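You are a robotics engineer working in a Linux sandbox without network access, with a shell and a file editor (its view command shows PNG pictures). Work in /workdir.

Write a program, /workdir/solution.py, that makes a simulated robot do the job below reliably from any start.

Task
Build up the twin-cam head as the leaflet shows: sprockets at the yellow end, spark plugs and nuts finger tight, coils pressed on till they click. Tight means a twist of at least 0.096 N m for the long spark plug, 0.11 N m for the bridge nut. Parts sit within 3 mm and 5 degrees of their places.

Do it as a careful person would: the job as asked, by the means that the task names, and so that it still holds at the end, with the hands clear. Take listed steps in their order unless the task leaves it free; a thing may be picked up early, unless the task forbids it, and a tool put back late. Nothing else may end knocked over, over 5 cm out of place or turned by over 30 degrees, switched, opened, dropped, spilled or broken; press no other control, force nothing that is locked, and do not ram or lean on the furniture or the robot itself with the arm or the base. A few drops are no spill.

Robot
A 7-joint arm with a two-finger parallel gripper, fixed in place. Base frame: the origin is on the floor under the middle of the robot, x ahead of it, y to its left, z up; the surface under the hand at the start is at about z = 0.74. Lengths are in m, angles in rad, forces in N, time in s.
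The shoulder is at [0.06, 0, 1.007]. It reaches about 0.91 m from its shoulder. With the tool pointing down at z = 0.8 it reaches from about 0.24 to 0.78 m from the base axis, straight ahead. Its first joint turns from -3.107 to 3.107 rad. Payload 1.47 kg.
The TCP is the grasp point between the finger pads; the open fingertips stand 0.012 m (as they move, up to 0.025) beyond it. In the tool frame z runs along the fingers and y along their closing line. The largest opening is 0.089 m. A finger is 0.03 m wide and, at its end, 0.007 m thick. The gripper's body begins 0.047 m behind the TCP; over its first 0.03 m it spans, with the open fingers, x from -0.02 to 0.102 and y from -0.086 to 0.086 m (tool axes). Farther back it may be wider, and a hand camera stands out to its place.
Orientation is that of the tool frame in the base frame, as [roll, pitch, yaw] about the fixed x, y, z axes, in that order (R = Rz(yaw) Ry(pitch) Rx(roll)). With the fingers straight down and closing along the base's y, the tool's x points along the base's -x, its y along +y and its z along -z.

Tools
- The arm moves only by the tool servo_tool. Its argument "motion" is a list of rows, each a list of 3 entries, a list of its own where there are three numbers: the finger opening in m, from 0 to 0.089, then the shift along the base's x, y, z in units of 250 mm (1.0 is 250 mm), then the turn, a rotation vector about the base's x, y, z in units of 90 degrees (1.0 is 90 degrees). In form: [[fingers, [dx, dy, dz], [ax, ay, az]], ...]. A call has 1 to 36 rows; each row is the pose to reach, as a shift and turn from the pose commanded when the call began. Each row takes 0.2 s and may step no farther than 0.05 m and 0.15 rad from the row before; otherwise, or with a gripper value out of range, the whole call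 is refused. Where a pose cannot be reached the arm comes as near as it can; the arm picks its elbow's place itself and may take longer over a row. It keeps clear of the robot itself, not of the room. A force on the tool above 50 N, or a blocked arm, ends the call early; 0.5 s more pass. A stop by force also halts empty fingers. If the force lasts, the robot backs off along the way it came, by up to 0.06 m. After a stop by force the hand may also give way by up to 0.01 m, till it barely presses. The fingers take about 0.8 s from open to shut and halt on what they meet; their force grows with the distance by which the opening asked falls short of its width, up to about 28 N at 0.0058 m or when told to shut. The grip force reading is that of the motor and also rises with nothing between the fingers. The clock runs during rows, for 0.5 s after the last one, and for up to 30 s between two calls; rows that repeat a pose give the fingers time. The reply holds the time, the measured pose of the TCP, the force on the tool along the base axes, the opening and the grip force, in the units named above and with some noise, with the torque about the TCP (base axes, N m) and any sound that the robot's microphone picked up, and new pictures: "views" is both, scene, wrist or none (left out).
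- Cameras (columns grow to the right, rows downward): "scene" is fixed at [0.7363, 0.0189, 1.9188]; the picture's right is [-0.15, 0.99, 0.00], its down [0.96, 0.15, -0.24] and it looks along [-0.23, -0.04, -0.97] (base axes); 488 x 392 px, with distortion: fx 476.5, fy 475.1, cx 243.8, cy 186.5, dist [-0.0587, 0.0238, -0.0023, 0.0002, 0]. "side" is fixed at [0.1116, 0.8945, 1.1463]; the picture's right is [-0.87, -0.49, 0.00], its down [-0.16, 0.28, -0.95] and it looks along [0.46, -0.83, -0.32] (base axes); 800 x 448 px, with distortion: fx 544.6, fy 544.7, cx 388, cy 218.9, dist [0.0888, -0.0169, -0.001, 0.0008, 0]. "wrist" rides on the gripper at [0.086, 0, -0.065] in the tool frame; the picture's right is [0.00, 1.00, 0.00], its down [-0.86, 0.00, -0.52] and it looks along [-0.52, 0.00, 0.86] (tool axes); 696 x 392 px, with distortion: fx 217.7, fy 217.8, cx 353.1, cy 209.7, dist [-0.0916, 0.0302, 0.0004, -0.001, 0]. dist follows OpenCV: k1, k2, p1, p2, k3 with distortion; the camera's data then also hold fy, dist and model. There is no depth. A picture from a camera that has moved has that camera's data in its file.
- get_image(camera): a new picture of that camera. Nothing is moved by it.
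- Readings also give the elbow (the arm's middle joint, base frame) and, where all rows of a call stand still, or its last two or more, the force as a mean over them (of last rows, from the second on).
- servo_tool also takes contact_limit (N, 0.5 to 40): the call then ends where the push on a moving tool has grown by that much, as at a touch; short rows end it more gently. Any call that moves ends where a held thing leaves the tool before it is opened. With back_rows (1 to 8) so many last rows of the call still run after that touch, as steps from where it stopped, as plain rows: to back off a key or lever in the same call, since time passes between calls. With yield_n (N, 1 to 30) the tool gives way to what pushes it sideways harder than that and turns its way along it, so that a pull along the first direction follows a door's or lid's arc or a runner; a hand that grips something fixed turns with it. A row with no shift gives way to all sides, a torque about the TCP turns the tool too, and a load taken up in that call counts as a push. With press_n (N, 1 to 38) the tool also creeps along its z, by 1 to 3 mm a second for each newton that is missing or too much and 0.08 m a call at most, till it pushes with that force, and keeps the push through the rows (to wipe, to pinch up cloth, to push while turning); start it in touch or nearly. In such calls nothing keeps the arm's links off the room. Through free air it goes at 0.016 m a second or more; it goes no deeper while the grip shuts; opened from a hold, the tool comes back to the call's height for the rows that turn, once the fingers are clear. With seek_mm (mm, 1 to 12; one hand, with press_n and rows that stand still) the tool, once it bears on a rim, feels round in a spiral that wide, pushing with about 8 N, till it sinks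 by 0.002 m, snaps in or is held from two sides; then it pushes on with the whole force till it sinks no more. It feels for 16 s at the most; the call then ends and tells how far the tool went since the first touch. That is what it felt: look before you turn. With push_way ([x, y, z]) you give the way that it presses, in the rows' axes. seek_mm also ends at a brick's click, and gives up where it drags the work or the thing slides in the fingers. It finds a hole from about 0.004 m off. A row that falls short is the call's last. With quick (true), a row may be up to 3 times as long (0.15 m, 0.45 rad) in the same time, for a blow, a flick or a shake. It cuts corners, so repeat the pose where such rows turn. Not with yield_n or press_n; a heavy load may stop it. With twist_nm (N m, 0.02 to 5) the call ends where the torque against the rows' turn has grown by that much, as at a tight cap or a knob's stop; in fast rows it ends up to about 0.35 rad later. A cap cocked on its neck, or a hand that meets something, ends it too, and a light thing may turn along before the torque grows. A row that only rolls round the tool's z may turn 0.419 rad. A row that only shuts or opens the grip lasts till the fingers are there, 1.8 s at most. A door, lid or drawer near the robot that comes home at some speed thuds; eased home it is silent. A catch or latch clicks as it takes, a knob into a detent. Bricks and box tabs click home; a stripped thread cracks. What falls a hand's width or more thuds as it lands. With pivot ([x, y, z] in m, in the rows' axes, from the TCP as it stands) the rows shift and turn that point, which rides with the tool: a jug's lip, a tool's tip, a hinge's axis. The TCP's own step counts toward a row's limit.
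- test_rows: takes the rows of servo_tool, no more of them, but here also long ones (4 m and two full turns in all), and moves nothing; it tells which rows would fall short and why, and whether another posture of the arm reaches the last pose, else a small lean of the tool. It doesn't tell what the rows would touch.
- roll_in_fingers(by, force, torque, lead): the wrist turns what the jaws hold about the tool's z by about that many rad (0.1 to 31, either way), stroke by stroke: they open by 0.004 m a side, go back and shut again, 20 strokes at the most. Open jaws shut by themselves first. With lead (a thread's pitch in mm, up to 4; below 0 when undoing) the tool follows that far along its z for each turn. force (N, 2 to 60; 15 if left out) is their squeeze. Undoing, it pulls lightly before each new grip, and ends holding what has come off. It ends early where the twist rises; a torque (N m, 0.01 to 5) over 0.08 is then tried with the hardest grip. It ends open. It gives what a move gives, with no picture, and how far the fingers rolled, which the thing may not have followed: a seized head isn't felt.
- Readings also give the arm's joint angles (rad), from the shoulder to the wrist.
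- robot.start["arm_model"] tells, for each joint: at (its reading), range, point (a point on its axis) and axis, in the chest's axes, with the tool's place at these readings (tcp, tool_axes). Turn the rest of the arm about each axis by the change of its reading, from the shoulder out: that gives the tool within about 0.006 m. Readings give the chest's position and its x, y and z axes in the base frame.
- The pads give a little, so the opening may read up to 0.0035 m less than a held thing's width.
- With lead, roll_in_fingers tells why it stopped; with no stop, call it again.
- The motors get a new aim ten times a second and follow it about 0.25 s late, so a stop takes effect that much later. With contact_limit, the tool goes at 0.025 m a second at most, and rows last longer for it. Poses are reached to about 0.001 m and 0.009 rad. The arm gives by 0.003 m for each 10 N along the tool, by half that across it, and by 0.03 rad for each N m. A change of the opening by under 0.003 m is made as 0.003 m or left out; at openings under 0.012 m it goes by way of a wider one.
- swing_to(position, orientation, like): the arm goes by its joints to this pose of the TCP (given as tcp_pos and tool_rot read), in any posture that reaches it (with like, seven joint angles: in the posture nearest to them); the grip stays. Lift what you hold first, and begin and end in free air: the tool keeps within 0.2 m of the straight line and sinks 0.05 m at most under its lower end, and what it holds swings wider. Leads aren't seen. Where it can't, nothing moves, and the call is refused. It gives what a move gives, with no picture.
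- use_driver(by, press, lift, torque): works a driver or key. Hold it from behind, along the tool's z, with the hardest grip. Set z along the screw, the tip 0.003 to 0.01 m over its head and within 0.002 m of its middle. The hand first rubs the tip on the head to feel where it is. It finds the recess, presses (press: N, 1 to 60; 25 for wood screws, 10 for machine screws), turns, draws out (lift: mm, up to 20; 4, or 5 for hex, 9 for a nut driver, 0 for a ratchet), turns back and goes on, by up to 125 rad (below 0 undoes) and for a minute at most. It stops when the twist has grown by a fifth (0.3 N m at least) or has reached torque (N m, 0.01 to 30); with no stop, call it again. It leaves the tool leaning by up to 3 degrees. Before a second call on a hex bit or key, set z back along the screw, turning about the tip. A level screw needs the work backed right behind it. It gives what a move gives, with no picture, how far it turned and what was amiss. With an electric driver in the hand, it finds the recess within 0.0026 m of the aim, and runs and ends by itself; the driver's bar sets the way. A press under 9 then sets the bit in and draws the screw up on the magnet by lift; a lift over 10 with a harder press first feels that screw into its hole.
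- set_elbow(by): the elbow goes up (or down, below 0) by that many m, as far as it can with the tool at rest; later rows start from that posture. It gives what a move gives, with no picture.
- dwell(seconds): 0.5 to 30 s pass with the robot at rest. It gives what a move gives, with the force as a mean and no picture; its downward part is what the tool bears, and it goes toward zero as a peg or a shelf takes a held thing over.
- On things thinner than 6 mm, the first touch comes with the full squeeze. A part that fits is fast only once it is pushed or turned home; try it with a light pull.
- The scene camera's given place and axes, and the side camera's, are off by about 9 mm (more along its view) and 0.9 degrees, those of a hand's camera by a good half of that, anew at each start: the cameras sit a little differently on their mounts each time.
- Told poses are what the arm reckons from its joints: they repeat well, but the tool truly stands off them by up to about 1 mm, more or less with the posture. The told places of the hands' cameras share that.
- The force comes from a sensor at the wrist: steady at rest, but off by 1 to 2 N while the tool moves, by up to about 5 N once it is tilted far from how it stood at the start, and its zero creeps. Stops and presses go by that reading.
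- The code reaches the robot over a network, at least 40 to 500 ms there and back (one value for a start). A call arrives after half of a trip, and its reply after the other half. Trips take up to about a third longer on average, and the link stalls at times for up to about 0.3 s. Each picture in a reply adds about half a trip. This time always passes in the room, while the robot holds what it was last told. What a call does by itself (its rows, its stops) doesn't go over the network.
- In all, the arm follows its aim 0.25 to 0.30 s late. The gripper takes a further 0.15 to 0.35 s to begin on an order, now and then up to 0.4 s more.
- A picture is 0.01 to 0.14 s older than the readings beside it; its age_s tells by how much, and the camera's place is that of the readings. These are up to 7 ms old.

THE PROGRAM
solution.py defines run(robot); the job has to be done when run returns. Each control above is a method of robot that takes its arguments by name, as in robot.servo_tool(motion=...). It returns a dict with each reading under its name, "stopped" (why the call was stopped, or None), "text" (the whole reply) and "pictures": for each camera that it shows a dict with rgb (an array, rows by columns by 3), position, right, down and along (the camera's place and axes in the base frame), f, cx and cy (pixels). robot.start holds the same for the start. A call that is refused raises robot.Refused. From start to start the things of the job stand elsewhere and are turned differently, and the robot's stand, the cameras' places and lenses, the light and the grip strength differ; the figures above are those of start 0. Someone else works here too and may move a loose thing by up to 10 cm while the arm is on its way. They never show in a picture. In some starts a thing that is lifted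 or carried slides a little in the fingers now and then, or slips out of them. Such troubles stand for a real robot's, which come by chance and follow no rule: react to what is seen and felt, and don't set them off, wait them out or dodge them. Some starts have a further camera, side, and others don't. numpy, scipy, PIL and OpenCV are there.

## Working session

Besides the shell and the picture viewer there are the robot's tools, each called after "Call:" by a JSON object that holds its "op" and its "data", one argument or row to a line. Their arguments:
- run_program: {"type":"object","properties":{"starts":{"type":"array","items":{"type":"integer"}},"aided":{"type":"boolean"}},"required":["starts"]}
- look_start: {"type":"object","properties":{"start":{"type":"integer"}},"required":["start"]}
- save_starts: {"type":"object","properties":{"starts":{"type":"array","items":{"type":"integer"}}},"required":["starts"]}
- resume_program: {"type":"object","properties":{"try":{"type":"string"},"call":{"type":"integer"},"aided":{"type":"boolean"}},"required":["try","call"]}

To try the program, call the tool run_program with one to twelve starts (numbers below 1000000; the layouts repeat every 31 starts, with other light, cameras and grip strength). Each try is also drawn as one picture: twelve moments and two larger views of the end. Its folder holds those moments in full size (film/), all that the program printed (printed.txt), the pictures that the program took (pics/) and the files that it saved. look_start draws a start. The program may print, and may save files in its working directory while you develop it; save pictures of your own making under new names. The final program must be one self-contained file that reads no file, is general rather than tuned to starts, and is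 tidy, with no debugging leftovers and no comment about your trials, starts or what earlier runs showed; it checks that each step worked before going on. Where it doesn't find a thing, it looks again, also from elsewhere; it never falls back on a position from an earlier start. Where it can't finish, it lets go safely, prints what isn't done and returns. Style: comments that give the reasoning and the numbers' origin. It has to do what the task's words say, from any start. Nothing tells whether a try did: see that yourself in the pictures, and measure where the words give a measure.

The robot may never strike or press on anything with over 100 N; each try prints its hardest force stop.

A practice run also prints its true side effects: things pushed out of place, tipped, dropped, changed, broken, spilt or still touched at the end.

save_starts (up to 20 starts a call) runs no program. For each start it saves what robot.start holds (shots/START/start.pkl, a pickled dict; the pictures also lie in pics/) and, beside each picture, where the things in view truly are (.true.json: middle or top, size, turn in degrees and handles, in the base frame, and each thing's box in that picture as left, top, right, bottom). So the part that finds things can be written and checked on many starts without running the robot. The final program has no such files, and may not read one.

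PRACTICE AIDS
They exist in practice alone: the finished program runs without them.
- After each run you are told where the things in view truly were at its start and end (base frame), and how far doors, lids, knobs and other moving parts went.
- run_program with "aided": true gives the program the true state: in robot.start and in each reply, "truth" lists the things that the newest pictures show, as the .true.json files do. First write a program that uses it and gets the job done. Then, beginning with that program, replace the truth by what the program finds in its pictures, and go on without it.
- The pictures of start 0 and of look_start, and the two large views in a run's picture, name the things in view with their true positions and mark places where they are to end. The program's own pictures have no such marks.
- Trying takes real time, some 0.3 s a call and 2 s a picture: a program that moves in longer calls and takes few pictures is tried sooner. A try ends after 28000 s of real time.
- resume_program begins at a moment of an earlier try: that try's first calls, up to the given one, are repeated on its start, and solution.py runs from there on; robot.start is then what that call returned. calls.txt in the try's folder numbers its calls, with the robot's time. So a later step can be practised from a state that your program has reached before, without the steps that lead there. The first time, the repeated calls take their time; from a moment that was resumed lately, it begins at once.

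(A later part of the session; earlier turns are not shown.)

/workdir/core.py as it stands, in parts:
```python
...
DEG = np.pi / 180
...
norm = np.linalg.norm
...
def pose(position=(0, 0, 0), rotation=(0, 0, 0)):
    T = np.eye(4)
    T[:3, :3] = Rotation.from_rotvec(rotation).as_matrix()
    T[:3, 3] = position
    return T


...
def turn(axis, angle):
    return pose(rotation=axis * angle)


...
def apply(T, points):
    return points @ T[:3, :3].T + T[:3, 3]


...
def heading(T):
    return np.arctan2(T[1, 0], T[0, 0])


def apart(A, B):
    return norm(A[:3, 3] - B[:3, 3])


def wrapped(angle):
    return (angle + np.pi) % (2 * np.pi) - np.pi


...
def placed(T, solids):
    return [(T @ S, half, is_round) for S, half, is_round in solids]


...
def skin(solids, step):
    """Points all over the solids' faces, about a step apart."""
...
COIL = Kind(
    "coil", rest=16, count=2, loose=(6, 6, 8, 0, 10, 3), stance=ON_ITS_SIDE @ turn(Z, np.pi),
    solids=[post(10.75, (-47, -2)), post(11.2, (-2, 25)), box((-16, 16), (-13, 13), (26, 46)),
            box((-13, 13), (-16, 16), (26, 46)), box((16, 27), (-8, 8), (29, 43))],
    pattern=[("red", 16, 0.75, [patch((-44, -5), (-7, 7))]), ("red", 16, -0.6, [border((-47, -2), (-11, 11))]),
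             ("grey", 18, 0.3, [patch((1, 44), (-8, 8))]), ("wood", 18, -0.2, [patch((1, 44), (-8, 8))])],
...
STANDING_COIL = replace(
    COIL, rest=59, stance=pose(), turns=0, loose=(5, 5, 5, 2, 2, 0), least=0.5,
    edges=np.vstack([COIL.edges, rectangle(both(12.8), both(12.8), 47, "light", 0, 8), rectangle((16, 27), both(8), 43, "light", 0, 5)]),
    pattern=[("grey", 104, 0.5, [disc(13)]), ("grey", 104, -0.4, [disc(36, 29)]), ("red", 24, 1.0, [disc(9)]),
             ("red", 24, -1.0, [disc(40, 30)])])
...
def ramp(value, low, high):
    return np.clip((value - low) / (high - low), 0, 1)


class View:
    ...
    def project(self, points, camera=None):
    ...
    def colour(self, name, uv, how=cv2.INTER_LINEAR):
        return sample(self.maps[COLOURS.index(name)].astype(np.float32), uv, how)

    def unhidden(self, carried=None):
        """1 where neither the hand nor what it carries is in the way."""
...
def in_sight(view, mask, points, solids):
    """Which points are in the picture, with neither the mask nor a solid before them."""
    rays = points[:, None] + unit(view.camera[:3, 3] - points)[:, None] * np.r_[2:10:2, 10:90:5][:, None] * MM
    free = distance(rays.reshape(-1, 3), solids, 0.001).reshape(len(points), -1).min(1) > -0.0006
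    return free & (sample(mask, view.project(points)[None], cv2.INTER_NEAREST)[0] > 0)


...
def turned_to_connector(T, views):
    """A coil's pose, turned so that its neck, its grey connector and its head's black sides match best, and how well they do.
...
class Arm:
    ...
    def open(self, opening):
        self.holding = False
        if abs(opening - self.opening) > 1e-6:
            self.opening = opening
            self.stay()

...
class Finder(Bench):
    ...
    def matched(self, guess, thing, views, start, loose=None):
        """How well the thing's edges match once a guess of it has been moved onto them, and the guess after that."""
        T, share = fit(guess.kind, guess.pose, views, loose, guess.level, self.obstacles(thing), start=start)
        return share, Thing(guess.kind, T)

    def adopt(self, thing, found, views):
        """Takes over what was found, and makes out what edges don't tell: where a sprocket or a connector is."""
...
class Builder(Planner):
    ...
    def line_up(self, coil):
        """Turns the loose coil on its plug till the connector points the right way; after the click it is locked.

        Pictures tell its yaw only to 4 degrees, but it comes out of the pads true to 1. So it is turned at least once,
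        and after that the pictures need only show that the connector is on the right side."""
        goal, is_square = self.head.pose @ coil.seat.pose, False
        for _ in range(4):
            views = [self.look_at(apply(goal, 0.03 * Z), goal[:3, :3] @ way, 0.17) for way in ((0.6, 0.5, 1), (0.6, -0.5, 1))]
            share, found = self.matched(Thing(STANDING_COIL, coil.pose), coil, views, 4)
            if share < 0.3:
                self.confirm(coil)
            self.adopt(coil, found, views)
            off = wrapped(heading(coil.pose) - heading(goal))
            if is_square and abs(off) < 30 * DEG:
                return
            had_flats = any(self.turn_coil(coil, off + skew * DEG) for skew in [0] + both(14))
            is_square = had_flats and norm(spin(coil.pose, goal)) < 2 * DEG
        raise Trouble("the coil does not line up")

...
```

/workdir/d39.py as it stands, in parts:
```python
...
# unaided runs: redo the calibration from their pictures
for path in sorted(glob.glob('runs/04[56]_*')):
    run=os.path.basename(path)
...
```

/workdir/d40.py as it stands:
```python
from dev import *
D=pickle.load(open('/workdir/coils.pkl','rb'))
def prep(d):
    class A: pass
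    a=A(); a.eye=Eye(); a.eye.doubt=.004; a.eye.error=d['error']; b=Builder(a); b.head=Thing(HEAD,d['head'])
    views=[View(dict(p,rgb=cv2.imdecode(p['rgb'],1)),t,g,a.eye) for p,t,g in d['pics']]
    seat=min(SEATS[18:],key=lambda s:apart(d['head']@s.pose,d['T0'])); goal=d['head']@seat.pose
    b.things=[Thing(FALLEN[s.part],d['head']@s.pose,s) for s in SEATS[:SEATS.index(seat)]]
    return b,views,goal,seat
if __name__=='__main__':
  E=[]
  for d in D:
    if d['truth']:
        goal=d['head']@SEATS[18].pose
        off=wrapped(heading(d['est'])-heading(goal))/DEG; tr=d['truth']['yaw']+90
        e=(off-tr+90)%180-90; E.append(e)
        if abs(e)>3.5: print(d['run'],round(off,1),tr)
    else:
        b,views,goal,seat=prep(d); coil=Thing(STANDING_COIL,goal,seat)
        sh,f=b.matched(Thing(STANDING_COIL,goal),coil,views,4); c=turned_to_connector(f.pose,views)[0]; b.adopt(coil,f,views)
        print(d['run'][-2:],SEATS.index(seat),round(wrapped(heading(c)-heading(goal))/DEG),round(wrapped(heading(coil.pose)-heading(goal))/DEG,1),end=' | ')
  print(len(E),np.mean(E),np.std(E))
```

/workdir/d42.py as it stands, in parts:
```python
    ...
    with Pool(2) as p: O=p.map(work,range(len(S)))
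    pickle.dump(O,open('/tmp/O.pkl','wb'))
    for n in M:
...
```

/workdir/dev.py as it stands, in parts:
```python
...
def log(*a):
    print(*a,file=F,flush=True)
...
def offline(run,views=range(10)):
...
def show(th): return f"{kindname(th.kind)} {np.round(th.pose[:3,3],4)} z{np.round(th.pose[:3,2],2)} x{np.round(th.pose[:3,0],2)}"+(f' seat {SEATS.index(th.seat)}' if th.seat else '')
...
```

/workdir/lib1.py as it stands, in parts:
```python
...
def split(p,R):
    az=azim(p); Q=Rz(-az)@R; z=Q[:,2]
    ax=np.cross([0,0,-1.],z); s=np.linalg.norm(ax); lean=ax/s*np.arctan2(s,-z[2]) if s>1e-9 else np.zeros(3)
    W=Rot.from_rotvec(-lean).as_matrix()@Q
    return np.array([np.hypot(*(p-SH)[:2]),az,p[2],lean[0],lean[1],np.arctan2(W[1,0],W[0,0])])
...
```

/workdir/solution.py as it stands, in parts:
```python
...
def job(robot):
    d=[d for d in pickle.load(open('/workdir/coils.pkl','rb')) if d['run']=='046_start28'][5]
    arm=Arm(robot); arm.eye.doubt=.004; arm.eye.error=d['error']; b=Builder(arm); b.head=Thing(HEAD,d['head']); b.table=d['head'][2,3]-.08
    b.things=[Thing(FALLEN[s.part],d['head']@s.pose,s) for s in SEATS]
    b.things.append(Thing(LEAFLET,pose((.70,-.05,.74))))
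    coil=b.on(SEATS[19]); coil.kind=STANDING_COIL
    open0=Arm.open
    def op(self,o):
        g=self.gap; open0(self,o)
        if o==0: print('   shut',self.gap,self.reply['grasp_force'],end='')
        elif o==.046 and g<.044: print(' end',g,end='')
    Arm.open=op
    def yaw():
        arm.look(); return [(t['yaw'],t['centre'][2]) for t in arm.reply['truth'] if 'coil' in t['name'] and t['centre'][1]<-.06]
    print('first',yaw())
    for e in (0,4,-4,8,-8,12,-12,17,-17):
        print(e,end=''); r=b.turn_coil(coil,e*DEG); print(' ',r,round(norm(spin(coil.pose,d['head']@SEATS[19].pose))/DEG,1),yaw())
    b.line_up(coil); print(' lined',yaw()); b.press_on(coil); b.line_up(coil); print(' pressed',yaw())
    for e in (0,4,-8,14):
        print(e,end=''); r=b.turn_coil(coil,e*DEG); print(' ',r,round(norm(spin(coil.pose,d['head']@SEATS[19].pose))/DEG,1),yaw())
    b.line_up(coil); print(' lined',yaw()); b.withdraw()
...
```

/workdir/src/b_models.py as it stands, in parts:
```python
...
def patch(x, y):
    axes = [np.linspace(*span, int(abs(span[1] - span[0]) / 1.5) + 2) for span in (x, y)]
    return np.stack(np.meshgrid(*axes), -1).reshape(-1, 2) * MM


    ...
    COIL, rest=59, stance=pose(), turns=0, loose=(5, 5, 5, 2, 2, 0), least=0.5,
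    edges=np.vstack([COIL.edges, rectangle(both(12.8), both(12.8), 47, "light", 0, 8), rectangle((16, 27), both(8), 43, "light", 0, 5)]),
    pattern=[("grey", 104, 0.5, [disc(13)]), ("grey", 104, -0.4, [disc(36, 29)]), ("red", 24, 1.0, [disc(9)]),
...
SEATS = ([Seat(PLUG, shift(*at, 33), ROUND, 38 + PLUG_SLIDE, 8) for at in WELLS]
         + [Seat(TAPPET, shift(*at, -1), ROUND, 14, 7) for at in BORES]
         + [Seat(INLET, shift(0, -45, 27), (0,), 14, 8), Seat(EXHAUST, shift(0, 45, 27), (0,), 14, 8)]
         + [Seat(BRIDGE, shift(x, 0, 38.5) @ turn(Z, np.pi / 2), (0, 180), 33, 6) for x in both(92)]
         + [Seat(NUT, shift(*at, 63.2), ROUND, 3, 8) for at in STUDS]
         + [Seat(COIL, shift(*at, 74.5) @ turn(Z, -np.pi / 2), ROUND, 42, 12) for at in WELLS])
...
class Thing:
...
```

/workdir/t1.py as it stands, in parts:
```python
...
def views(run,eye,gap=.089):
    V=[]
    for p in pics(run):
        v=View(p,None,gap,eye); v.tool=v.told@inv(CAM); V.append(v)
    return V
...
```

View /tmp/e1.png

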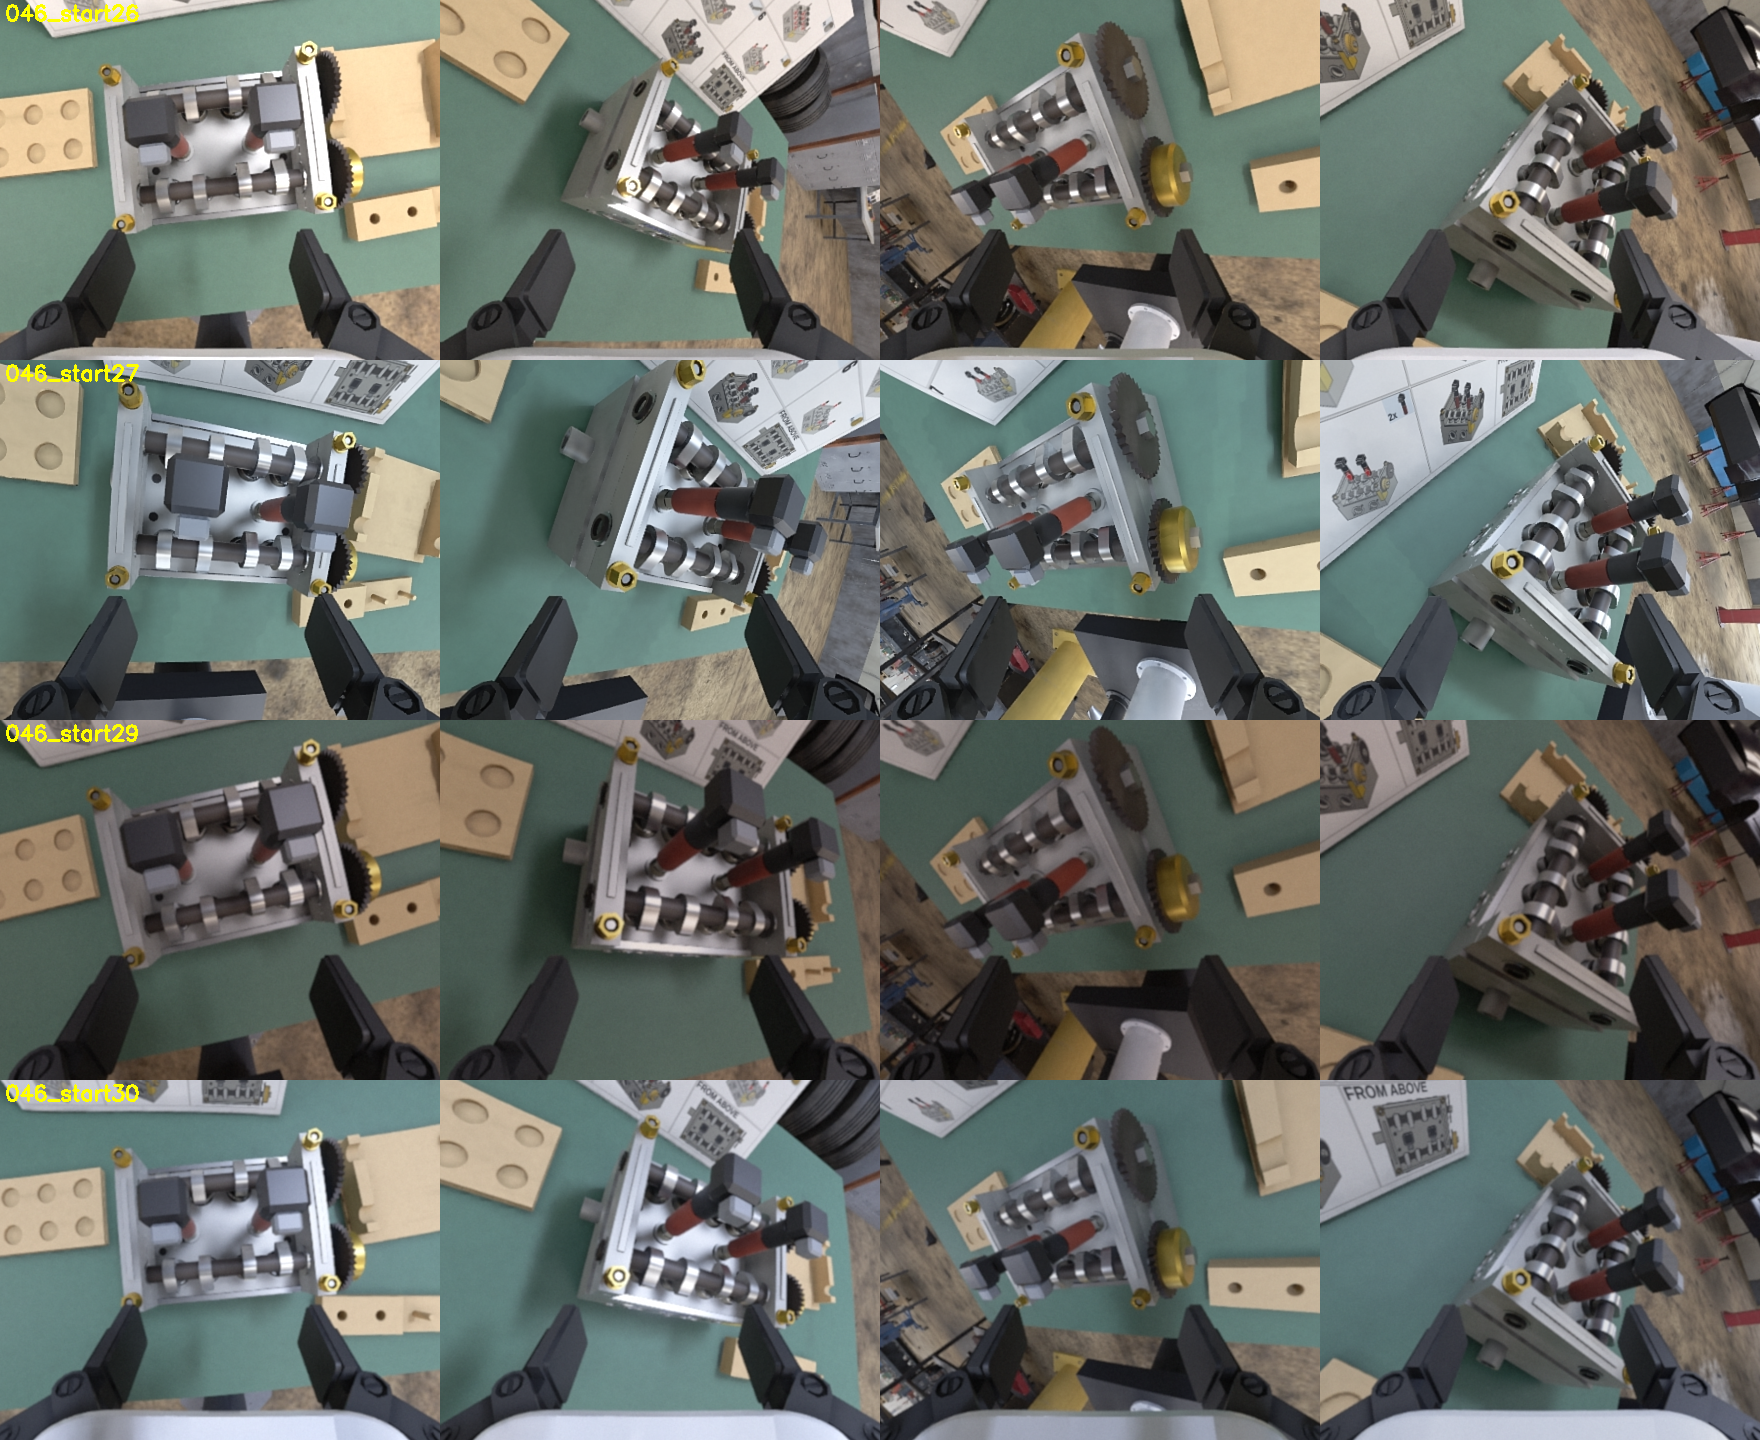

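```bash
cd /workdir && grep -l ">> take STANDING_COIL" runs/0[34]*/log.txt | tr '\n' ' '; cat > d43.py <<'E'
from dev import *
import glob,os
for path in sorted(glob.glob('runs/0[234]*/log.txt')):
    if '>> take STANDING_COIL' not in open(path).read(): continue
    run=path.split('/')[1]
    try: b,L,V=offline(run)
    except Exception as e: print(run,'skip',e); continue
    print(run,[show(t)[:45] for t in b.things if t.part is COIL])
    for f in L['fits']:
        if f['who']=='locate' and f['kind']=='STANDING_COIL':
            th=min(b.things,key=lambda t:apart(t.pose,f['T0'])); views=[V[i] for i in f['views']]
            sh,found=b.matched(Thing(STANDING_COIL,f['T0']),th,views,8); b.adopt(th,found,views)
            print('   ',round(f['share'],2),round(sh,2),th.pose[:3,3],round(heading(th.pose)/DEG,1),[(t['centre'],t['yaw']) for t in views[0].truth or [] if 'coil' in t['name'] and norm(t['centre']-th.pose[:3,3])<.02])
E
timeout 550 python3 d43.py
```

```text
runs/031_start63/log.txt runs/037_start94/log.txt 025_start1 ['COIL [ 0.3207 -0.3907  0.7543] z[-0.54 -0.84 ', 'STANDING_COIL [ 0.3841 -0.3175  0.8007] z[-0.']
    0.72 0.7 [ 0.3837 -0.3181  0.7997] -178.0 [([0.377, -0.319, 0.799], -86.0)]
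027_start32 ['COIL [ 0.3202 -0.3914  0.7553] z[-0.54 -0.84 ', 'STANDING_COIL [ 0.3838 -0.3176  0.8012] z[-0.']
    0.76 0.7 [ 0.3835 -0.3178  0.7988] -173.6 [([0.377, -0.318, 0.799], -86.0)]
031_start63 ['COIL [ 0.3193 -0.391   0.7555] z[-0.54 -0.84 ', 'STANDING_COIL [ 0.383  -0.3179  0.8012] z[-0.']
    0.72 0.66 [ 0.3827 -0.3184  0.7987] -174.8 [([0.377, -0.319, 0.799], -86.0)]
037_start94 ['COIL [ 0.3186 -0.3919  0.7545] z[-0.54 -0.84 ', 'STANDING_COIL [ 0.3827 -0.3183  0.8005] z[-0.']
    0.67 0.61 [ 0.3821 -0.3184  0.7979] -175.2 [([0.377, -0.318, 0.799], -86.0)]
```

```bash
cd /workdir && sed -i 's/rectangle(both(12.8), both(12.8), 47/rectangle(both(12), both(12), 47/' src/b_models.py && sed -i 's/Pictures tell its yaw only to 4 degrees, but it comes/Pictures tell its yaw only to 6 degrees, but it comes/' src/g_job.py && ./build.sh && timeout 300 python3 d43.py && cat > d44.py <<'E'
from d40 import *
for d in D:
    if d['run']=='046_start28':
        b,views,goal,seat=prep(d); coil=Thing(STANDING_COIL,goal,seat)
        sh,f=b.matched(Thing(STANDING_COIL,goal),coil,views,4); b.adopt(coil,f,views)
        print(SEATS.index(seat),round(wrapped(heading(coil.pose)-heading(goal))/DEG,1),end=' | ')
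E
python3 d44.py; cp core.py solution.py; rm -rf src_048; cp -r src src_048; md5sum solution.py
```

```text
025_start1 ['COIL [ 0.3207 -0.3907  0.7543] z[-0.54 -0.84 ', 'STANDING_COIL [ 0.3845 -0.3173  0.801 ] z[-0.']
    0.72 0.72 [ 0.3839 -0.3179  0.7998] -176.6 [([0.377, -0.319, 0.799], -86.0)]
027_start32 ['COIL [ 0.3202 -0.3914  0.7553] z[-0.54 -0.84 ', 'STANDING_COIL [ 0.3842 -0.3173  0.801 ] z[-0.']
    0.76 0.76 [ 0.3839 -0.3177  0.7993] -176.9 [([0.377, -0.318, 0.799], -86.0)]
031_start63 ['COIL [ 0.3193 -0.391   0.7555] z[-0.54 -0.84 ', 'STANDING_COIL [ 0.3833 -0.3177  0.8018] z[0. ']
    0.72 0.72 [ 0.383  -0.3181  0.7988] -177.1 [([0.377, -0.319, 0.799], -86.0)]
037_start94 ['COIL [ 0.3186 -0.3919  0.7545] z[-0.54 -0.84 ', 'STANDING_COIL [ 0.3833 -0.3181  0.8009] z[0. ']
    0.67 0.67 [ 0.3827 -0.318   0.7985] -175.3 [([0.377, -0.318, 0.799], -86.0)]
18 38.1 | 18 21.6 | 18 3.0 | 18 2.5 | 19 -7.8 | 19 2.5 | 19 17.5 | 19 17.5 | 28eaf53520d16156c1d6fa96770871a2  solution.py
```

Call:
{"op": "run_program", "data": {
  "starts": [125,152,127,131,112]
}}

```text
start 125: the program ran to its end; ended at 2077 s after 893 calls; force stops 0; side effects: none; picture: runs/048_start125/film.png
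truly, at the start (base frame, m): bucket tappet middle [0.371, 0.338, 0.753], turned -77.0 degrees; bucket tappet middle [0.709, 0.154, 0.753], turned -45.0 degrees; bucket tappet middle [0.698, 0.011, 0.753], turned -105.0 degrees; bucket tappet middle [0.467, 0.156, 0.753], turned -4.0 degrees; bucket tappet middle [0.329, 0.176, 0.753], turned -127.0 degrees; bucket tappet middle [0.717, 0.424, 0.753], turned 92.0 degrees; bucket tappet middle [0.347, 0.425, 0.753], turned -121.0 degrees; bucket tappet middle [0.633, 0.48, 0.753], turned 103.0 degrees; inlet camshaft middle [0.503, -0.357, 0.783], turned -89.0 degrees; exhaust camshaft middle [0.676, -0.405, 0.768], turned 140.0 degrees; cam bridge middle [0.388, 0.045, 0.752], turned -168.0 degrees; cam bridge middle [0.434, 0.265, 0.752], turned -83.0 degrees; long spark plug middle [0.376, -0.191, 0.788], turned -86.0 degrees; long spark plug middle [0.379, -0.251, 0.788], turned -86.0 degrees; pencil coil middle [0.377, -0.318, 0.799], turned -86.0 degrees; pencil coil middle [0.325, -0.395, 0.754], turned 58.0 degrees
truly, at the end (base frame, m): bucket tappet middle [0.475, 0.058, 0.819], turned 162.0 degrees; bucket tappet middle [0.565, -0.022, 0.819], turned -76.0 degrees; bucket tappet middle [0.565, 0.022, 0.819], turned -151.0 degrees; bucket tappet middle [0.475, 0.022, 0.819], turned -110.0 degrees; bucket tappet middle [0.475, -0.022, 0.819], turned -157.0 degrees; bucket tappet middle [0.475, -0.058, 0.819], turned 134.0 degrees; bucket tappet middle [0.565, 0.058, 0.819], turned -106.0 degrees; bucket tappet middle [0.565, -0.058, 0.819], turned -16.0 degrees; inlet camshaft middle [0.475, -0.018, 0.847], turned -90.0 degrees; exhaust camshaft middle [0.565, -0.01, 0.847], turned -90.0 degrees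; cam bridge middle [0.52, -0.092, 0.86], turned 90.0 degrees; cam bridge middle [0.52, 0.092, 0.86], turned -90.0 degrees; long spark plug middle [0.52, 0.04, 0.848], turned -57.0 degrees; long spark plug middle [0.52, -0.04, 0.848], turned -42.0 degrees; pencil coil middle [0.514, 0.04, 0.894], turned -90.0 degrees; pencil coil middle [0.513, -0.04, 0.894], turned -90.0 degrees
tappet: stopped in row 1: the arm was blocked (arm near the robot's body); the commanded pose is now the measured one
tappet: stopped in row 1: the arm was blocked (arm near the robot's body); the commanded pose is now the measured one
tappet: stopped in row 1: the arm was blocked (arm near the robot's body); the commanded pose is now the measured one
The head is built up.

start 152: the program ran to its end; ended at 2786 s after 1240 calls; force stops 0; side effects: none; picture: runs/048_start152/film.png
truly, at the start (base frame, m): bucket tappet middle [0.577, 0.027, 0.753], turned 121.0 degrees; bucket tappet middle [0.626, 0.25, 0.753], turned 153.0 degrees; bucket tappet middle [0.238, 0.294, 0.753], turned -104.0 degrees; bucket tappet middle [0.579, 0.113, 0.753], turned 3.0 degrees; bucket tappet middle [0.482, 0.421, 0.753], turned 105.0 degrees; bucket tappet middle [0.517, -0.213, 0.753], turned 126.0 degrees; bucket tappet middle [0.321, 0.322, 0.753], turned 33.0 degrees; bucket tappet middle [0.655, 0.347, 0.753], turned 165.0 degrees; inlet camshaft middle [0.429, -0.394, 0.783], turned -87.0 degrees; exhaust camshaft middle [0.519, -0.38, 0.783], turned -87.0 degrees; cam bridge middle [0.236, 0.051, 0.752], turned -165.0 degrees; cam bridge middle [0.307, 0.184, 0.752], turned -81.0 degrees; long spark plug middle [0.233, -0.235, 0.788], turned -82.0 degrees; long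 spark plug middle [0.241, -0.294, 0.788], turned -82.0 degrees; pencil coil middle [0.286, -0.342, 0.76], turned 68.0 degrees; pencil coil middle [0.287, -0.505, 0.754], turned -117.0 degrees
truly, at the end (base frame, m): bucket tappet middle [0.375, -0.028, 0.819], turned 79.0 degrees; bucket tappet middle [0.465, -0.072, 0.819], turned 123.0 degrees; bucket tappet middle [0.375, 0.008, 0.819], turned 121.0 degrees; bucket tappet middle [0.465, -0.028, 0.819], turned -29.0 degrees; bucket tappet middle [0.465, -0.108, 0.819], turned -15.0 degrees; bucket tappet middle [0.375, -0.072, 0.819], turned 155.0 degrees; bucket tappet middle [0.465, 0.008, 0.819], turned 63.0 degrees; bucket tappet middle [0.375, -0.108, 0.819], turned 30.0 degrees; inlet camshaft middle [0.375, -0.068, 0.847], turned -90.0 degrees; exhaust camshaft middle [0.465, -0.06, 0.847], turned -90.0 degrees; cam bridge middle [0.421, -0.142, 0.86], turned 90.0 degrees; cam bridge middle [0.421, 0.042, 0.86], turned -90.0 degrees; long spark plug middle [0.42, -0.01, 0.848], turned -22.0 degrees; long spark plug middle [0.42, -0.09, 0.848], turned -49.0 degrees; pencil coil middle [0.414, -0.01, 0.894], turned -90.0 degrees; pencil coil middle [0.414, -0.09, 0.894], turned -90.0 degrees
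spark plug: it slipped out of the fingers
spark plug: it slipped out of the fingers
tappet: it slipped out of the fingers
nut: it slipped out of the fingers
The head is built up.

start 127: the program ran to its end; ended at 2164 s after 931 calls; force stops 0; side effects: none; picture: runs/048_start127/film.png
truly, at the start (base frame, m): bucket tappet middle [0.805, 0.213, 0.753], turned 105.0 degrees; bucket tappet middle [0.821, 0.305, 0.753], turned -92.0 degrees; bucket tappet middle [0.421, 0.377, 0.753], turned -52.0 degrees; bucket tappet middle [0.493, 0.176, 0.753], turned -153.0 degrees; bucket tappet middle [0.706, 0.141, 0.753], turned -16.0 degrees; bucket tappet middle [0.848, 0.37, 0.753], turned 23.0 degrees; bucket tappet middle [0.41, -0.101, 0.753], turned 92.0 degrees; bucket tappet middle [0.681, 0.465, 0.753], turned -11.0 degrees; inlet camshaft middle [0.58, -0.314, 0.783], turned -112.0 degrees; exhaust camshaft middle [0.666, -0.34, 0.783], turned -112.0 degrees; cam bridge middle [0.517, 0.475, 0.752], turned -27.0 degrees; cam bridge middle [0.393, 0.085, 0.752], turned 26.0 degrees; long spark plug middle [0.445, -0.2, 0.788], turned -90.0 degrees; long spark plug middle [0.445, -0.26, 0.788], turned -90.0 degrees; pencil coil middle [0.347, -0.304, 0.753], turned -153.0 degrees; pencil coil middle [0.416, -0.448, 0.754], turned 120.0 degrees
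truly, at the end (base frame, m): bucket tappet middle [0.525, 0.058, 0.819], turned 15.0 degrees; bucket tappet middle [0.615, 0.058, 0.819], turned -35.0 degrees; bucket tappet middle [0.615, -0.022, 0.819], turned -97.0 degrees; bucket tappet middle [0.525, 0.022, 0.819], turned 176.0 degrees; bucket tappet middle [0.615, 0.021, 0.819], turned -31.0 degrees; bucket tappet middle [0.525, -0.058, 0.819], turned 7.0 degrees; bucket tappet middle [0.525, -0.022, 0.819], turned 122.0 degrees; bucket tappet middle [0.615, -0.058, 0.819], turned -117.0 degrees; inlet camshaft middle [0.525, -0.019, 0.847], turned -90.0 degrees; exhaust camshaft middle [0.615, -0.01, 0.847], turned -90.0 degrees; cam bridge middle [0.57, -0.092, 0.86], turned -90.0 degrees; cam bridge middle [0.57, 0.092, 0.86], turned 90.0 degrees; long spark plug middle [0.57, 0.04, 0.848], turned -58.0 degrees; long spark plug middle [0.57, -0.04, 0.848], turned -60.0 degrees; pencil coil middle [0.564, 0.04, 0.894], turned -90.0 degrees; pencil coil middle [0.564, -0.04, 0.894], turned -90.0 degrees
The head is built up.

start 131: the program ran to its end; ended at 3032 s after 1368 calls; force stops 0; side effects: none; picture: runs/048_start131/film.png
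truly, at the start (base frame, m): bucket tappet middle [0.592, 0.486, 0.753], turned -49.0 degrees; bucket tappet middle [0.39, 0.488, 0.753], turned 33.0 degrees; bucket tappet middle [0.561, -0.016, 0.753], turned -137.0 degrees; bucket tappet middle [0.685, 0.323, 0.753], turned -106.0 degrees; bucket tappet middle [0.548, 0.081, 0.753], turned 148.0 degrees; bucket tappet middle [0.602, 0.409, 0.753], turned -20.0 degrees; bucket tappet middle [0.311, 0.572, 0.753], turned -104.0 degrees; bucket tappet middle [0.55, 0.175, 0.753], turned 144.0 degrees; inlet camshaft middle [0.447, -0.284, 0.783], turned -80.0 degrees; exhaust camshaft middle [0.608, -0.324, 0.768], turned 129.0 degrees; cam bridge middle [0.272, 0.094, 0.752], turned 163.0 degrees; cam bridge middle [0.294, 0.239, 0.752], turned -98.0 degrees; long spark plug middle [0.297, -0.119, 0.788], turned -93.0 degrees; long spark plug middle [0.294, -0.179, 0.788], turned -92.0 degrees; pencil coil middle [0.238, -0.266, 0.76], turned 14.0 degrees; pencil coil middle [0.325, -0.335, 0.756], turned -39.0 degrees
truly, at the end (base frame, m): bucket tappet middle [0.465, -0.008, 0.819], turned -174.0 degrees; bucket tappet middle [0.375, 0.108, 0.819], turned 77.0 degrees; bucket tappet middle [0.465, 0.072, 0.819], turned -122.0 degrees; bucket tappet middle [0.375, -0.008, 0.819], turned -114.0 degrees; bucket tappet middle [0.375, 0.028, 0.819], turned -165.0 degrees; bucket tappet middle [0.465, 0.027, 0.819], turned -50.0 degrees; bucket tappet middle [0.465, 0.108, 0.819], turned -91.0 degrees; bucket tappet middle [0.375, 0.072, 0.819], turned 159.0 degrees; inlet camshaft middle [0.375, 0.031, 0.847], turned -90.0 degrees; exhaust camshaft middle [0.465, 0.04, 0.847], turned -90.0 degrees; cam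 bridge middle [0.42, 0.142, 0.86], turned 90.0 degrees; cam bridge middle [0.42, -0.043, 0.86], turned 90.0 degrees; long spark plug middle [0.42, 0.09, 0.848], turned -48.0 degrees; long spark plug middle [0.42, 0.01, 0.848], turned -66.0 degrees; pencil coil middle [0.421, 0.004, 0.895], turned 3.0 degrees; pencil coil middle [0.414, 0.09, 0.894], turned -90.0 degrees
tappet: the tappet is not where it was expected
bridge: it slipped out of the fingers
nut: it slipped out of the fingers
coil: the fingers touched the coil's top
coil: the fingers touched the coil's top
coil: the fingers touched the coil's top
coil: the fingers touched the coil's top
coil: the fingers touched the coil's top
coil: the fingers touched the coil's top
coil: the fingers touched the coil's top
coil: the fingers touched the coil's top
coil: the fingers touched the coil's top
coil: the fingers touched the coil's top
coil: the fingers touched the coil's top
coil: the fingers touched the coil's top
coil: the fingers touched the coil's top
coil: the fingers touched the coil's top
coil: the fingers touched the coil's top
coil: the fingers touched the coil's top
coil: the fingers touched the coil's top
coil: the fingers touched the coil's top
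coil: the fingers touched the coil's top
giving up on the coil
Not done: coil, levelling the cam lobes

start 112: the program ran to its end; ended at 2812 s after 1244 calls; force stops 0; side effects: none; picture: runs/048_start112/film.png
truly, at the start (base frame, m): bucket tappet middle [0.701, 0.064, 0.753], turned -159.0 degrees; bucket tappet middle [0.861, 0.281, 0.753], turned 140.0 degrees; bucket tappet middle [0.443, 0.282, 0.753], turned 70.0 degrees; bucket tappet middle [0.534, 0.441, 0.753], turned 152.0 degrees; bucket tappet middle [0.739, 0.139, 0.753], turned 102.0 degrees; bucket tappet middle [0.825, 0.19, 0.753], turned 47.0 degrees; bucket tappet middle [0.542, 0.341, 0.753], turned 5.0 degrees; bucket tappet middle [0.691, -0.044, 0.753], turned 104.0 degrees; inlet camshaft middle [0.585, -0.392, 0.783], turned -96.0 degrees; exhaust camshaft middle [0.675, -0.393, 0.783], turned -96.0 degrees; cam bridge middle [0.442, -0.081, 0.752], turned 6.0 degrees; cam bridge middle [0.471, 0.177, 0.752], turned 62.0 degrees; long spark plug middle [0.473, -0.266, 0.788], turned -96.0 degrees; long spark plug middle [0.466, -0.326, 0.788], turned -96.0 degrees; pencil coil middle [0.495, -0.433, 0.762], turned -49.0 degrees; pencil coil middle [0.501, -0.504, 0.761], turned -6.0 degrees
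truly, at the end (base frame, m): bucket tappet middle [0.525, -0.029, 0.819], turned 151.0 degrees; bucket tappet middle [0.615, 0.008, 0.819], turned 165.0 degrees; bucket tappet middle [0.525, -0.073, 0.819], turned 40.0 degrees; bucket tappet middle [0.525, 0.008, 0.819], turned 32.0 degrees; bucket tappet middle [0.615, -0.028, 0.819], turned 100.0 degrees; bucket tappet middle [0.525, -0.108, 0.819], turned -168.0 degrees; bucket tappet middle [0.615, -0.073, 0.819], turned -25.0 degrees; inlet camshaft middle [0.525, -0.069, 0.847], turned -90.0 degrees; exhaust camshaft middle [0.615, -0.061, 0.847], turned -90.0 degrees; cam bridge middle [0.57, -0.143, 0.86], turned 90.0 degrees; cam bridge middle [0.57, 0.041, 0.86], turned 90.0 degrees; long spark plug middle [0.57, -0.01, 0.848], turned -66.0 degrees; long spark plug middle [0.57, -0.09, 0.848], turned -66.0 degrees; pencil coil middle [0.564, -0.09, 0.894], turned -90.0 degrees; pencil coil middle [0.564, -0.01, 0.894], turned -90.0 degrees; bridge nut middle [0.501, -0.142, 0.876], turned -68.0 degrees
tappet: it slipped out of the fingers
inlet camshaft: it slipped out of the fingers
nut: the nut is not where it was expected
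The head is built up.
```

```bash
cd /workdir; tail -32 runs/048_start131/calls.txt | cut -c1-200; python3 - <<'E'
import glob,re,cv2,numpy as np,json
run='048_start131'
fs=sorted(glob.glob(f'/workdir/runs/{run}/pics/*_wrist.png'),key=lambda f:int(re.findall(r'(\d+)_wrist',f)[0]))
ims=[]
for f in fs[-44:-34]+fs[-2:]:
    im=cv2.imread(f)[20:380,130:570].copy(); cv2.putText(im,f.split('/')[-1],(5,20),0,0.7,(0,255,255),2); ims.append(im)
cv2.imwrite('/tmp/e1.png',np.vstack([np.hstack(ims[i:i+4]) for i in range(0,12,4)]))
E
grep -n -i "block\|stop" runs/048_start125/calls.txt | head -5
```

```text
1337 2970.9 s servo_tool
1338 2973.9 s servo_tool
1339 2975.5 s servo_tool
1340 2977.2 s servo_tool
1341 2978.8 s servo_tool
1342 2981.5 s swing_to
1343 2982.9 s servo_tool
1344 2983.7 s servo_tool
1345 2985.1 s servo_tool
1346 2989.5 s swing_to
1347 2990.9 s servo_tool
1348 2991.7 s servo_tool
1349 2994.5 s servo_tool
1350 2995.9 s servo_tool
1351 2998.6 s swing_to
1352 2999.8 s servo_tool
1353 3002.8 s servo_tool
1354 3004.4 s servo_tool
1355 3006.0 s servo_tool
1356 3007.7 s servo_tool
1357 3010.2 s swing_to
1358 3011.7 s servo_tool
1359 3012.5 s servo_tool
1360 3013.8 s servo_tool
1361 3018.2 s swing_to
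1362 3019.6 s servo_tool
1363 3020.4 s servo_tool
1364 3023.2 s servo_tool
1365 3026.9 s servo_tool
1366 3029.8 s servo_tool
1367 3031.4 s servo_tool
1368 3032.4 s servo_tool
```

View /tmp/e1.png

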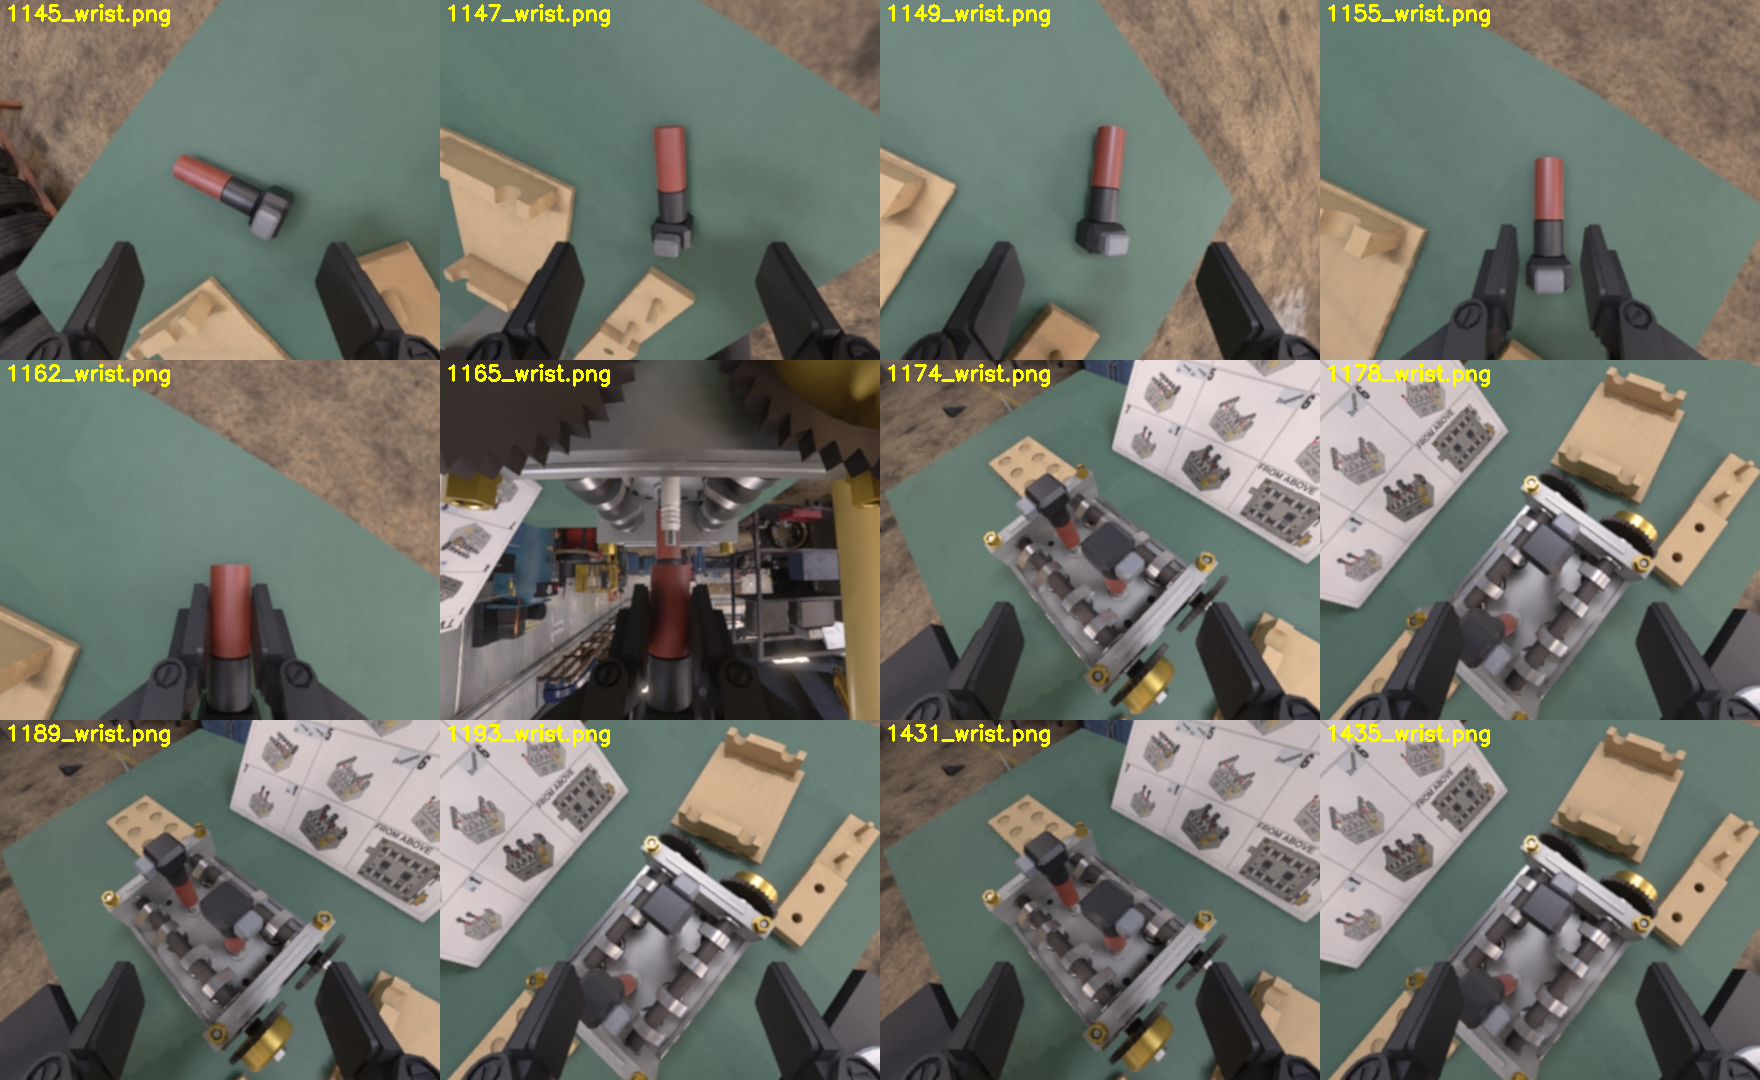

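```bash
cd /workdir && sed -i "s#runs/04\[56\]_\*#runs/04[568]_*#" d39.py && python3 d39.py | tail -5 && cat > d44.py <<'E'
from d40 import *
for d in [d for d in D if d['run']=='048_start131'][:5]:
        b,views,goal,seat=prep(d); coil=Thing(STANDING_COIL,goal,seat)
        sh,f=b.matched(Thing(STANDING_COIL,goal@turn(Z,90*DEG)),coil,views,4); c,sc=turned_to_connector(f.pose,views); b.adopt(coil,f,views)
        print(SEATS.index(seat),round(sh,2),np.round((f.pose-goal)[:3,3]*1000,1),round(wrapped(heading(c)-heading(goal))/DEG),round(sc,2),round(wrapped(heading(coil.pose)-heading(goal))/DEG,1))
        R=[]
        for a in range(0,360,15):
            g=Thing(STANDING_COIL,f.pose@turn(Z,(a-90)*DEG))
            for start in (4,2): sh,g=b.matched(g,coil,views,start,(3,3,3,1,1,10))
            R.append((round(wrapped(heading(g.pose)-heading(goal))/DEG),round(float(sh),2)))
        print('   ',R)
E
time python3 d44.py
```

```text
048_start112 [ 0.5703 -0.0512  0.8211] -90.1 4
048_start125 [0.5195 0.0005 0.8209] -90.0 4
048_start127 [0.5705 0.0002 0.8212] -90.0 4
048_start131 [0.4204 0.05   0.8211] -89.9 19
048_start152 [ 0.4208 -0.0502  0.8202] -89.9 4
19 0.59 [-0.7 -0.   0.9] -20 0.93 -1.2
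    [(-1, 0.45), (16, 0.37), (38, 0.28), (44, 0.32), (58, 0.38), (79, 0.49), (91, 0.6), (109, 0.39), (120, 0.35), (134, 0.39), (147, 0.4), (166, 0.37), (179, 0.44), (-162, 0.42), (-151, 0.37), (-140, 0.37), (-116, 0.39), (-103, 0.43), (-90, 0.45), (-72, 0.41), (-66, 0.35), (-45, 0.37), (-34, 0.36), (-13, 0.36)]
19 0.59 [-0.2 -0.   1.2] -20 0.93 -0.6
    [(0, 0.48), (16, 0.36), (36, 0.33), (44, 0.33), (59, 0.41), (88, 0.58), (91, 0.61), (108, 0.39), (117, 0.36), (136, 0.38), (151, 0.41), (165, 0.36), (179, 0.46), (-159, 0.39), (-154, 0.34), (-138, 0.39), (-117, 0.39), (-103, 0.43), (-89, 0.46), (-72, 0.41), (-64, 0.36), (-45, 0.39), (-37, 0.32), (-6, 0.42)]
19 0.58 [-0.1 -0.1  0.7] -10 0.91 -0.4
    [(0, 0.48), (16, 0.35), (36, 0.29), (46, 0.34), (60, 0.39), (88, 0.6), (91, 0.6), (99, 0.41), (116, 0.37), (133, 0.41), (144, 0.39), (167, 0.4), (175, 0.51), (-163, 0.39), (-149, 0.38), (-138, 0.41), (-122, 0.42), (-102, 0.43), (-91, 0.48), (-74, 0.41), (-58, 0.35), (-45, 0.37), (-33, 0.37), (-5, 0.44)]
19 0.6 [-0.3 -0.1  0.9] -20 0.91 -0.4
    [(-1, 0.47), (15, 0.38), (33, 0.34), (44, 0.34), (57, 0.42), (82, 0.52), (92, 0.67), (104, 0.44), (117, 0.39), (134, 0.43), (149, 0.41), (163, 0.42), (179, 0.49), (-161, 0.44), (-154, 0.39), (-133, 0.42), (-115, 0.4), (-102, 0.46), (-89, 0.47), (-75, 0.44), (-67, 0.4), (-44, 0.4), (-29, 0.42), (-10, 0.4)]
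19 0.58 [-0.1 -0.3  1. ] -20 0.94 -0.7
    [(-1, 0.47), (15, 0.31), (29, 0.3), (41, 0.28), (58, 0.39), (80, 0.5), (91, 0.58), (101, 0.38), (117, 0.37), (140, 0.4), (147, 0.42), (167, 0.4), (176, 0.46), (-162, 0.41), (-153, 0.36), (-138, 0.41), (-117, 0.38), (-101, 0.42), (-89, 0.48), (-73, 0.41), (-62, 0.36), (-45, 0.36), (-36, 0.36), (-9, 0.42)]
real	0m28.601s
user	0m27.332s
sys	0m0.230s
```

```bash
cd /workdir && cat > d45.py <<'E'
from d40 import *
from multiprocessing import Pool
import collections
for d in D:
    if d['truth']: d['yaw']=d['truth']['yaw']+90
S=[];cnt=collections.Counter()
for d in D:
    key=(d['run'],round(d['T0'][1,3]*25-d['head'][1,3]*25)); cnt[key]+=1
    if cnt[key]<=2 or d['run'] in('046_start28',): S.append(d)
connector = skin([box((19, 27), (-8, 8), (31, 43))], 0.004)
side = skin([box((16, 16), (-10, 10), (31, 43))], 0.004)
sides = np.vstack([apply(turn(Z, k * np.pi / 2), side) for k in (1, 2, 3)])
top=np.c_[patch((18,24),(-5,5)),np.full(len(patch((18,24),(-5,5))),.043)]
def feats(T,views,masks):
    tot=0;ev=[];lv=[]
    for view,mask in zip(views,masks):
        for points, solids, sign in ((connector, COIL.solids[:-1], -1), (sides, COIL.solids, 1)):
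            points = apply(T, points); uv = view.project(points)[None]
            black = ramp(-view.colour("light", uv), -0.42, -0.27)
            fits = view.colour("grey", uv) * (1 - black) if sign < 0 else black
            tot += np.mean((fits - 0.5) * in_sight(view, mask, points, placed(T, solids)))
        uv=view.project(apply(T,top))[None]; l=view.colour('light',uv); lo,hi=np.percentile(l,(5,95)); ev.append((hi-lo)/(hi+.1)); lv.append((l.mean(),view.colour('blue',uv).mean()))
    return tot/2,np.mean(ev),np.mean([a for a,b in lv]),np.mean([b/a for a,b in lv])
def work(i):
    d=S[i]; b,views,goal,seat=prep(d); coil=Thing(STANDING_COIL,goal,seat); masks=[v.unhidden() for v in views]
    for v,m in zip(views,masks): v.unhidden=lambda c=None,m=m:m
    b.things=b.things[18:]
    R=[]
    for a in range(0,360,15):
        g=Thing(STANDING_COIL,goal@turn(Z,(a+6)*DEG))
        sh1,g=b.matched(g,coil,views,4,(3,3,3,1,1,10)); y1=wrapped(heading(g.pose)-heading(goal))/DEG
        sh,g=b.matched(g,coil,views,2,(3,3,3,1,1,10))
        R.append((wrapped(heading(g.pose)-heading(goal))/DEG,sh,*feats(g.pose,views,masks),y1,sh1))
    return np.array(R)
if __name__=='__main__':
    print(len(S),flush=True)
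    with Pool(2) as p: O=p.map(work,range(len(S)),4)
    pickle.dump(O,open('/tmp/O.pkl','wb'))
E
export OMP_NUM_THREADS=1 OPENBLAS_NUM_THREADS=1; time timeout 575 python3 d45.py
```

```text
234
real	7m3.877s
user	13m13.769s
sys	0m2.769s
```

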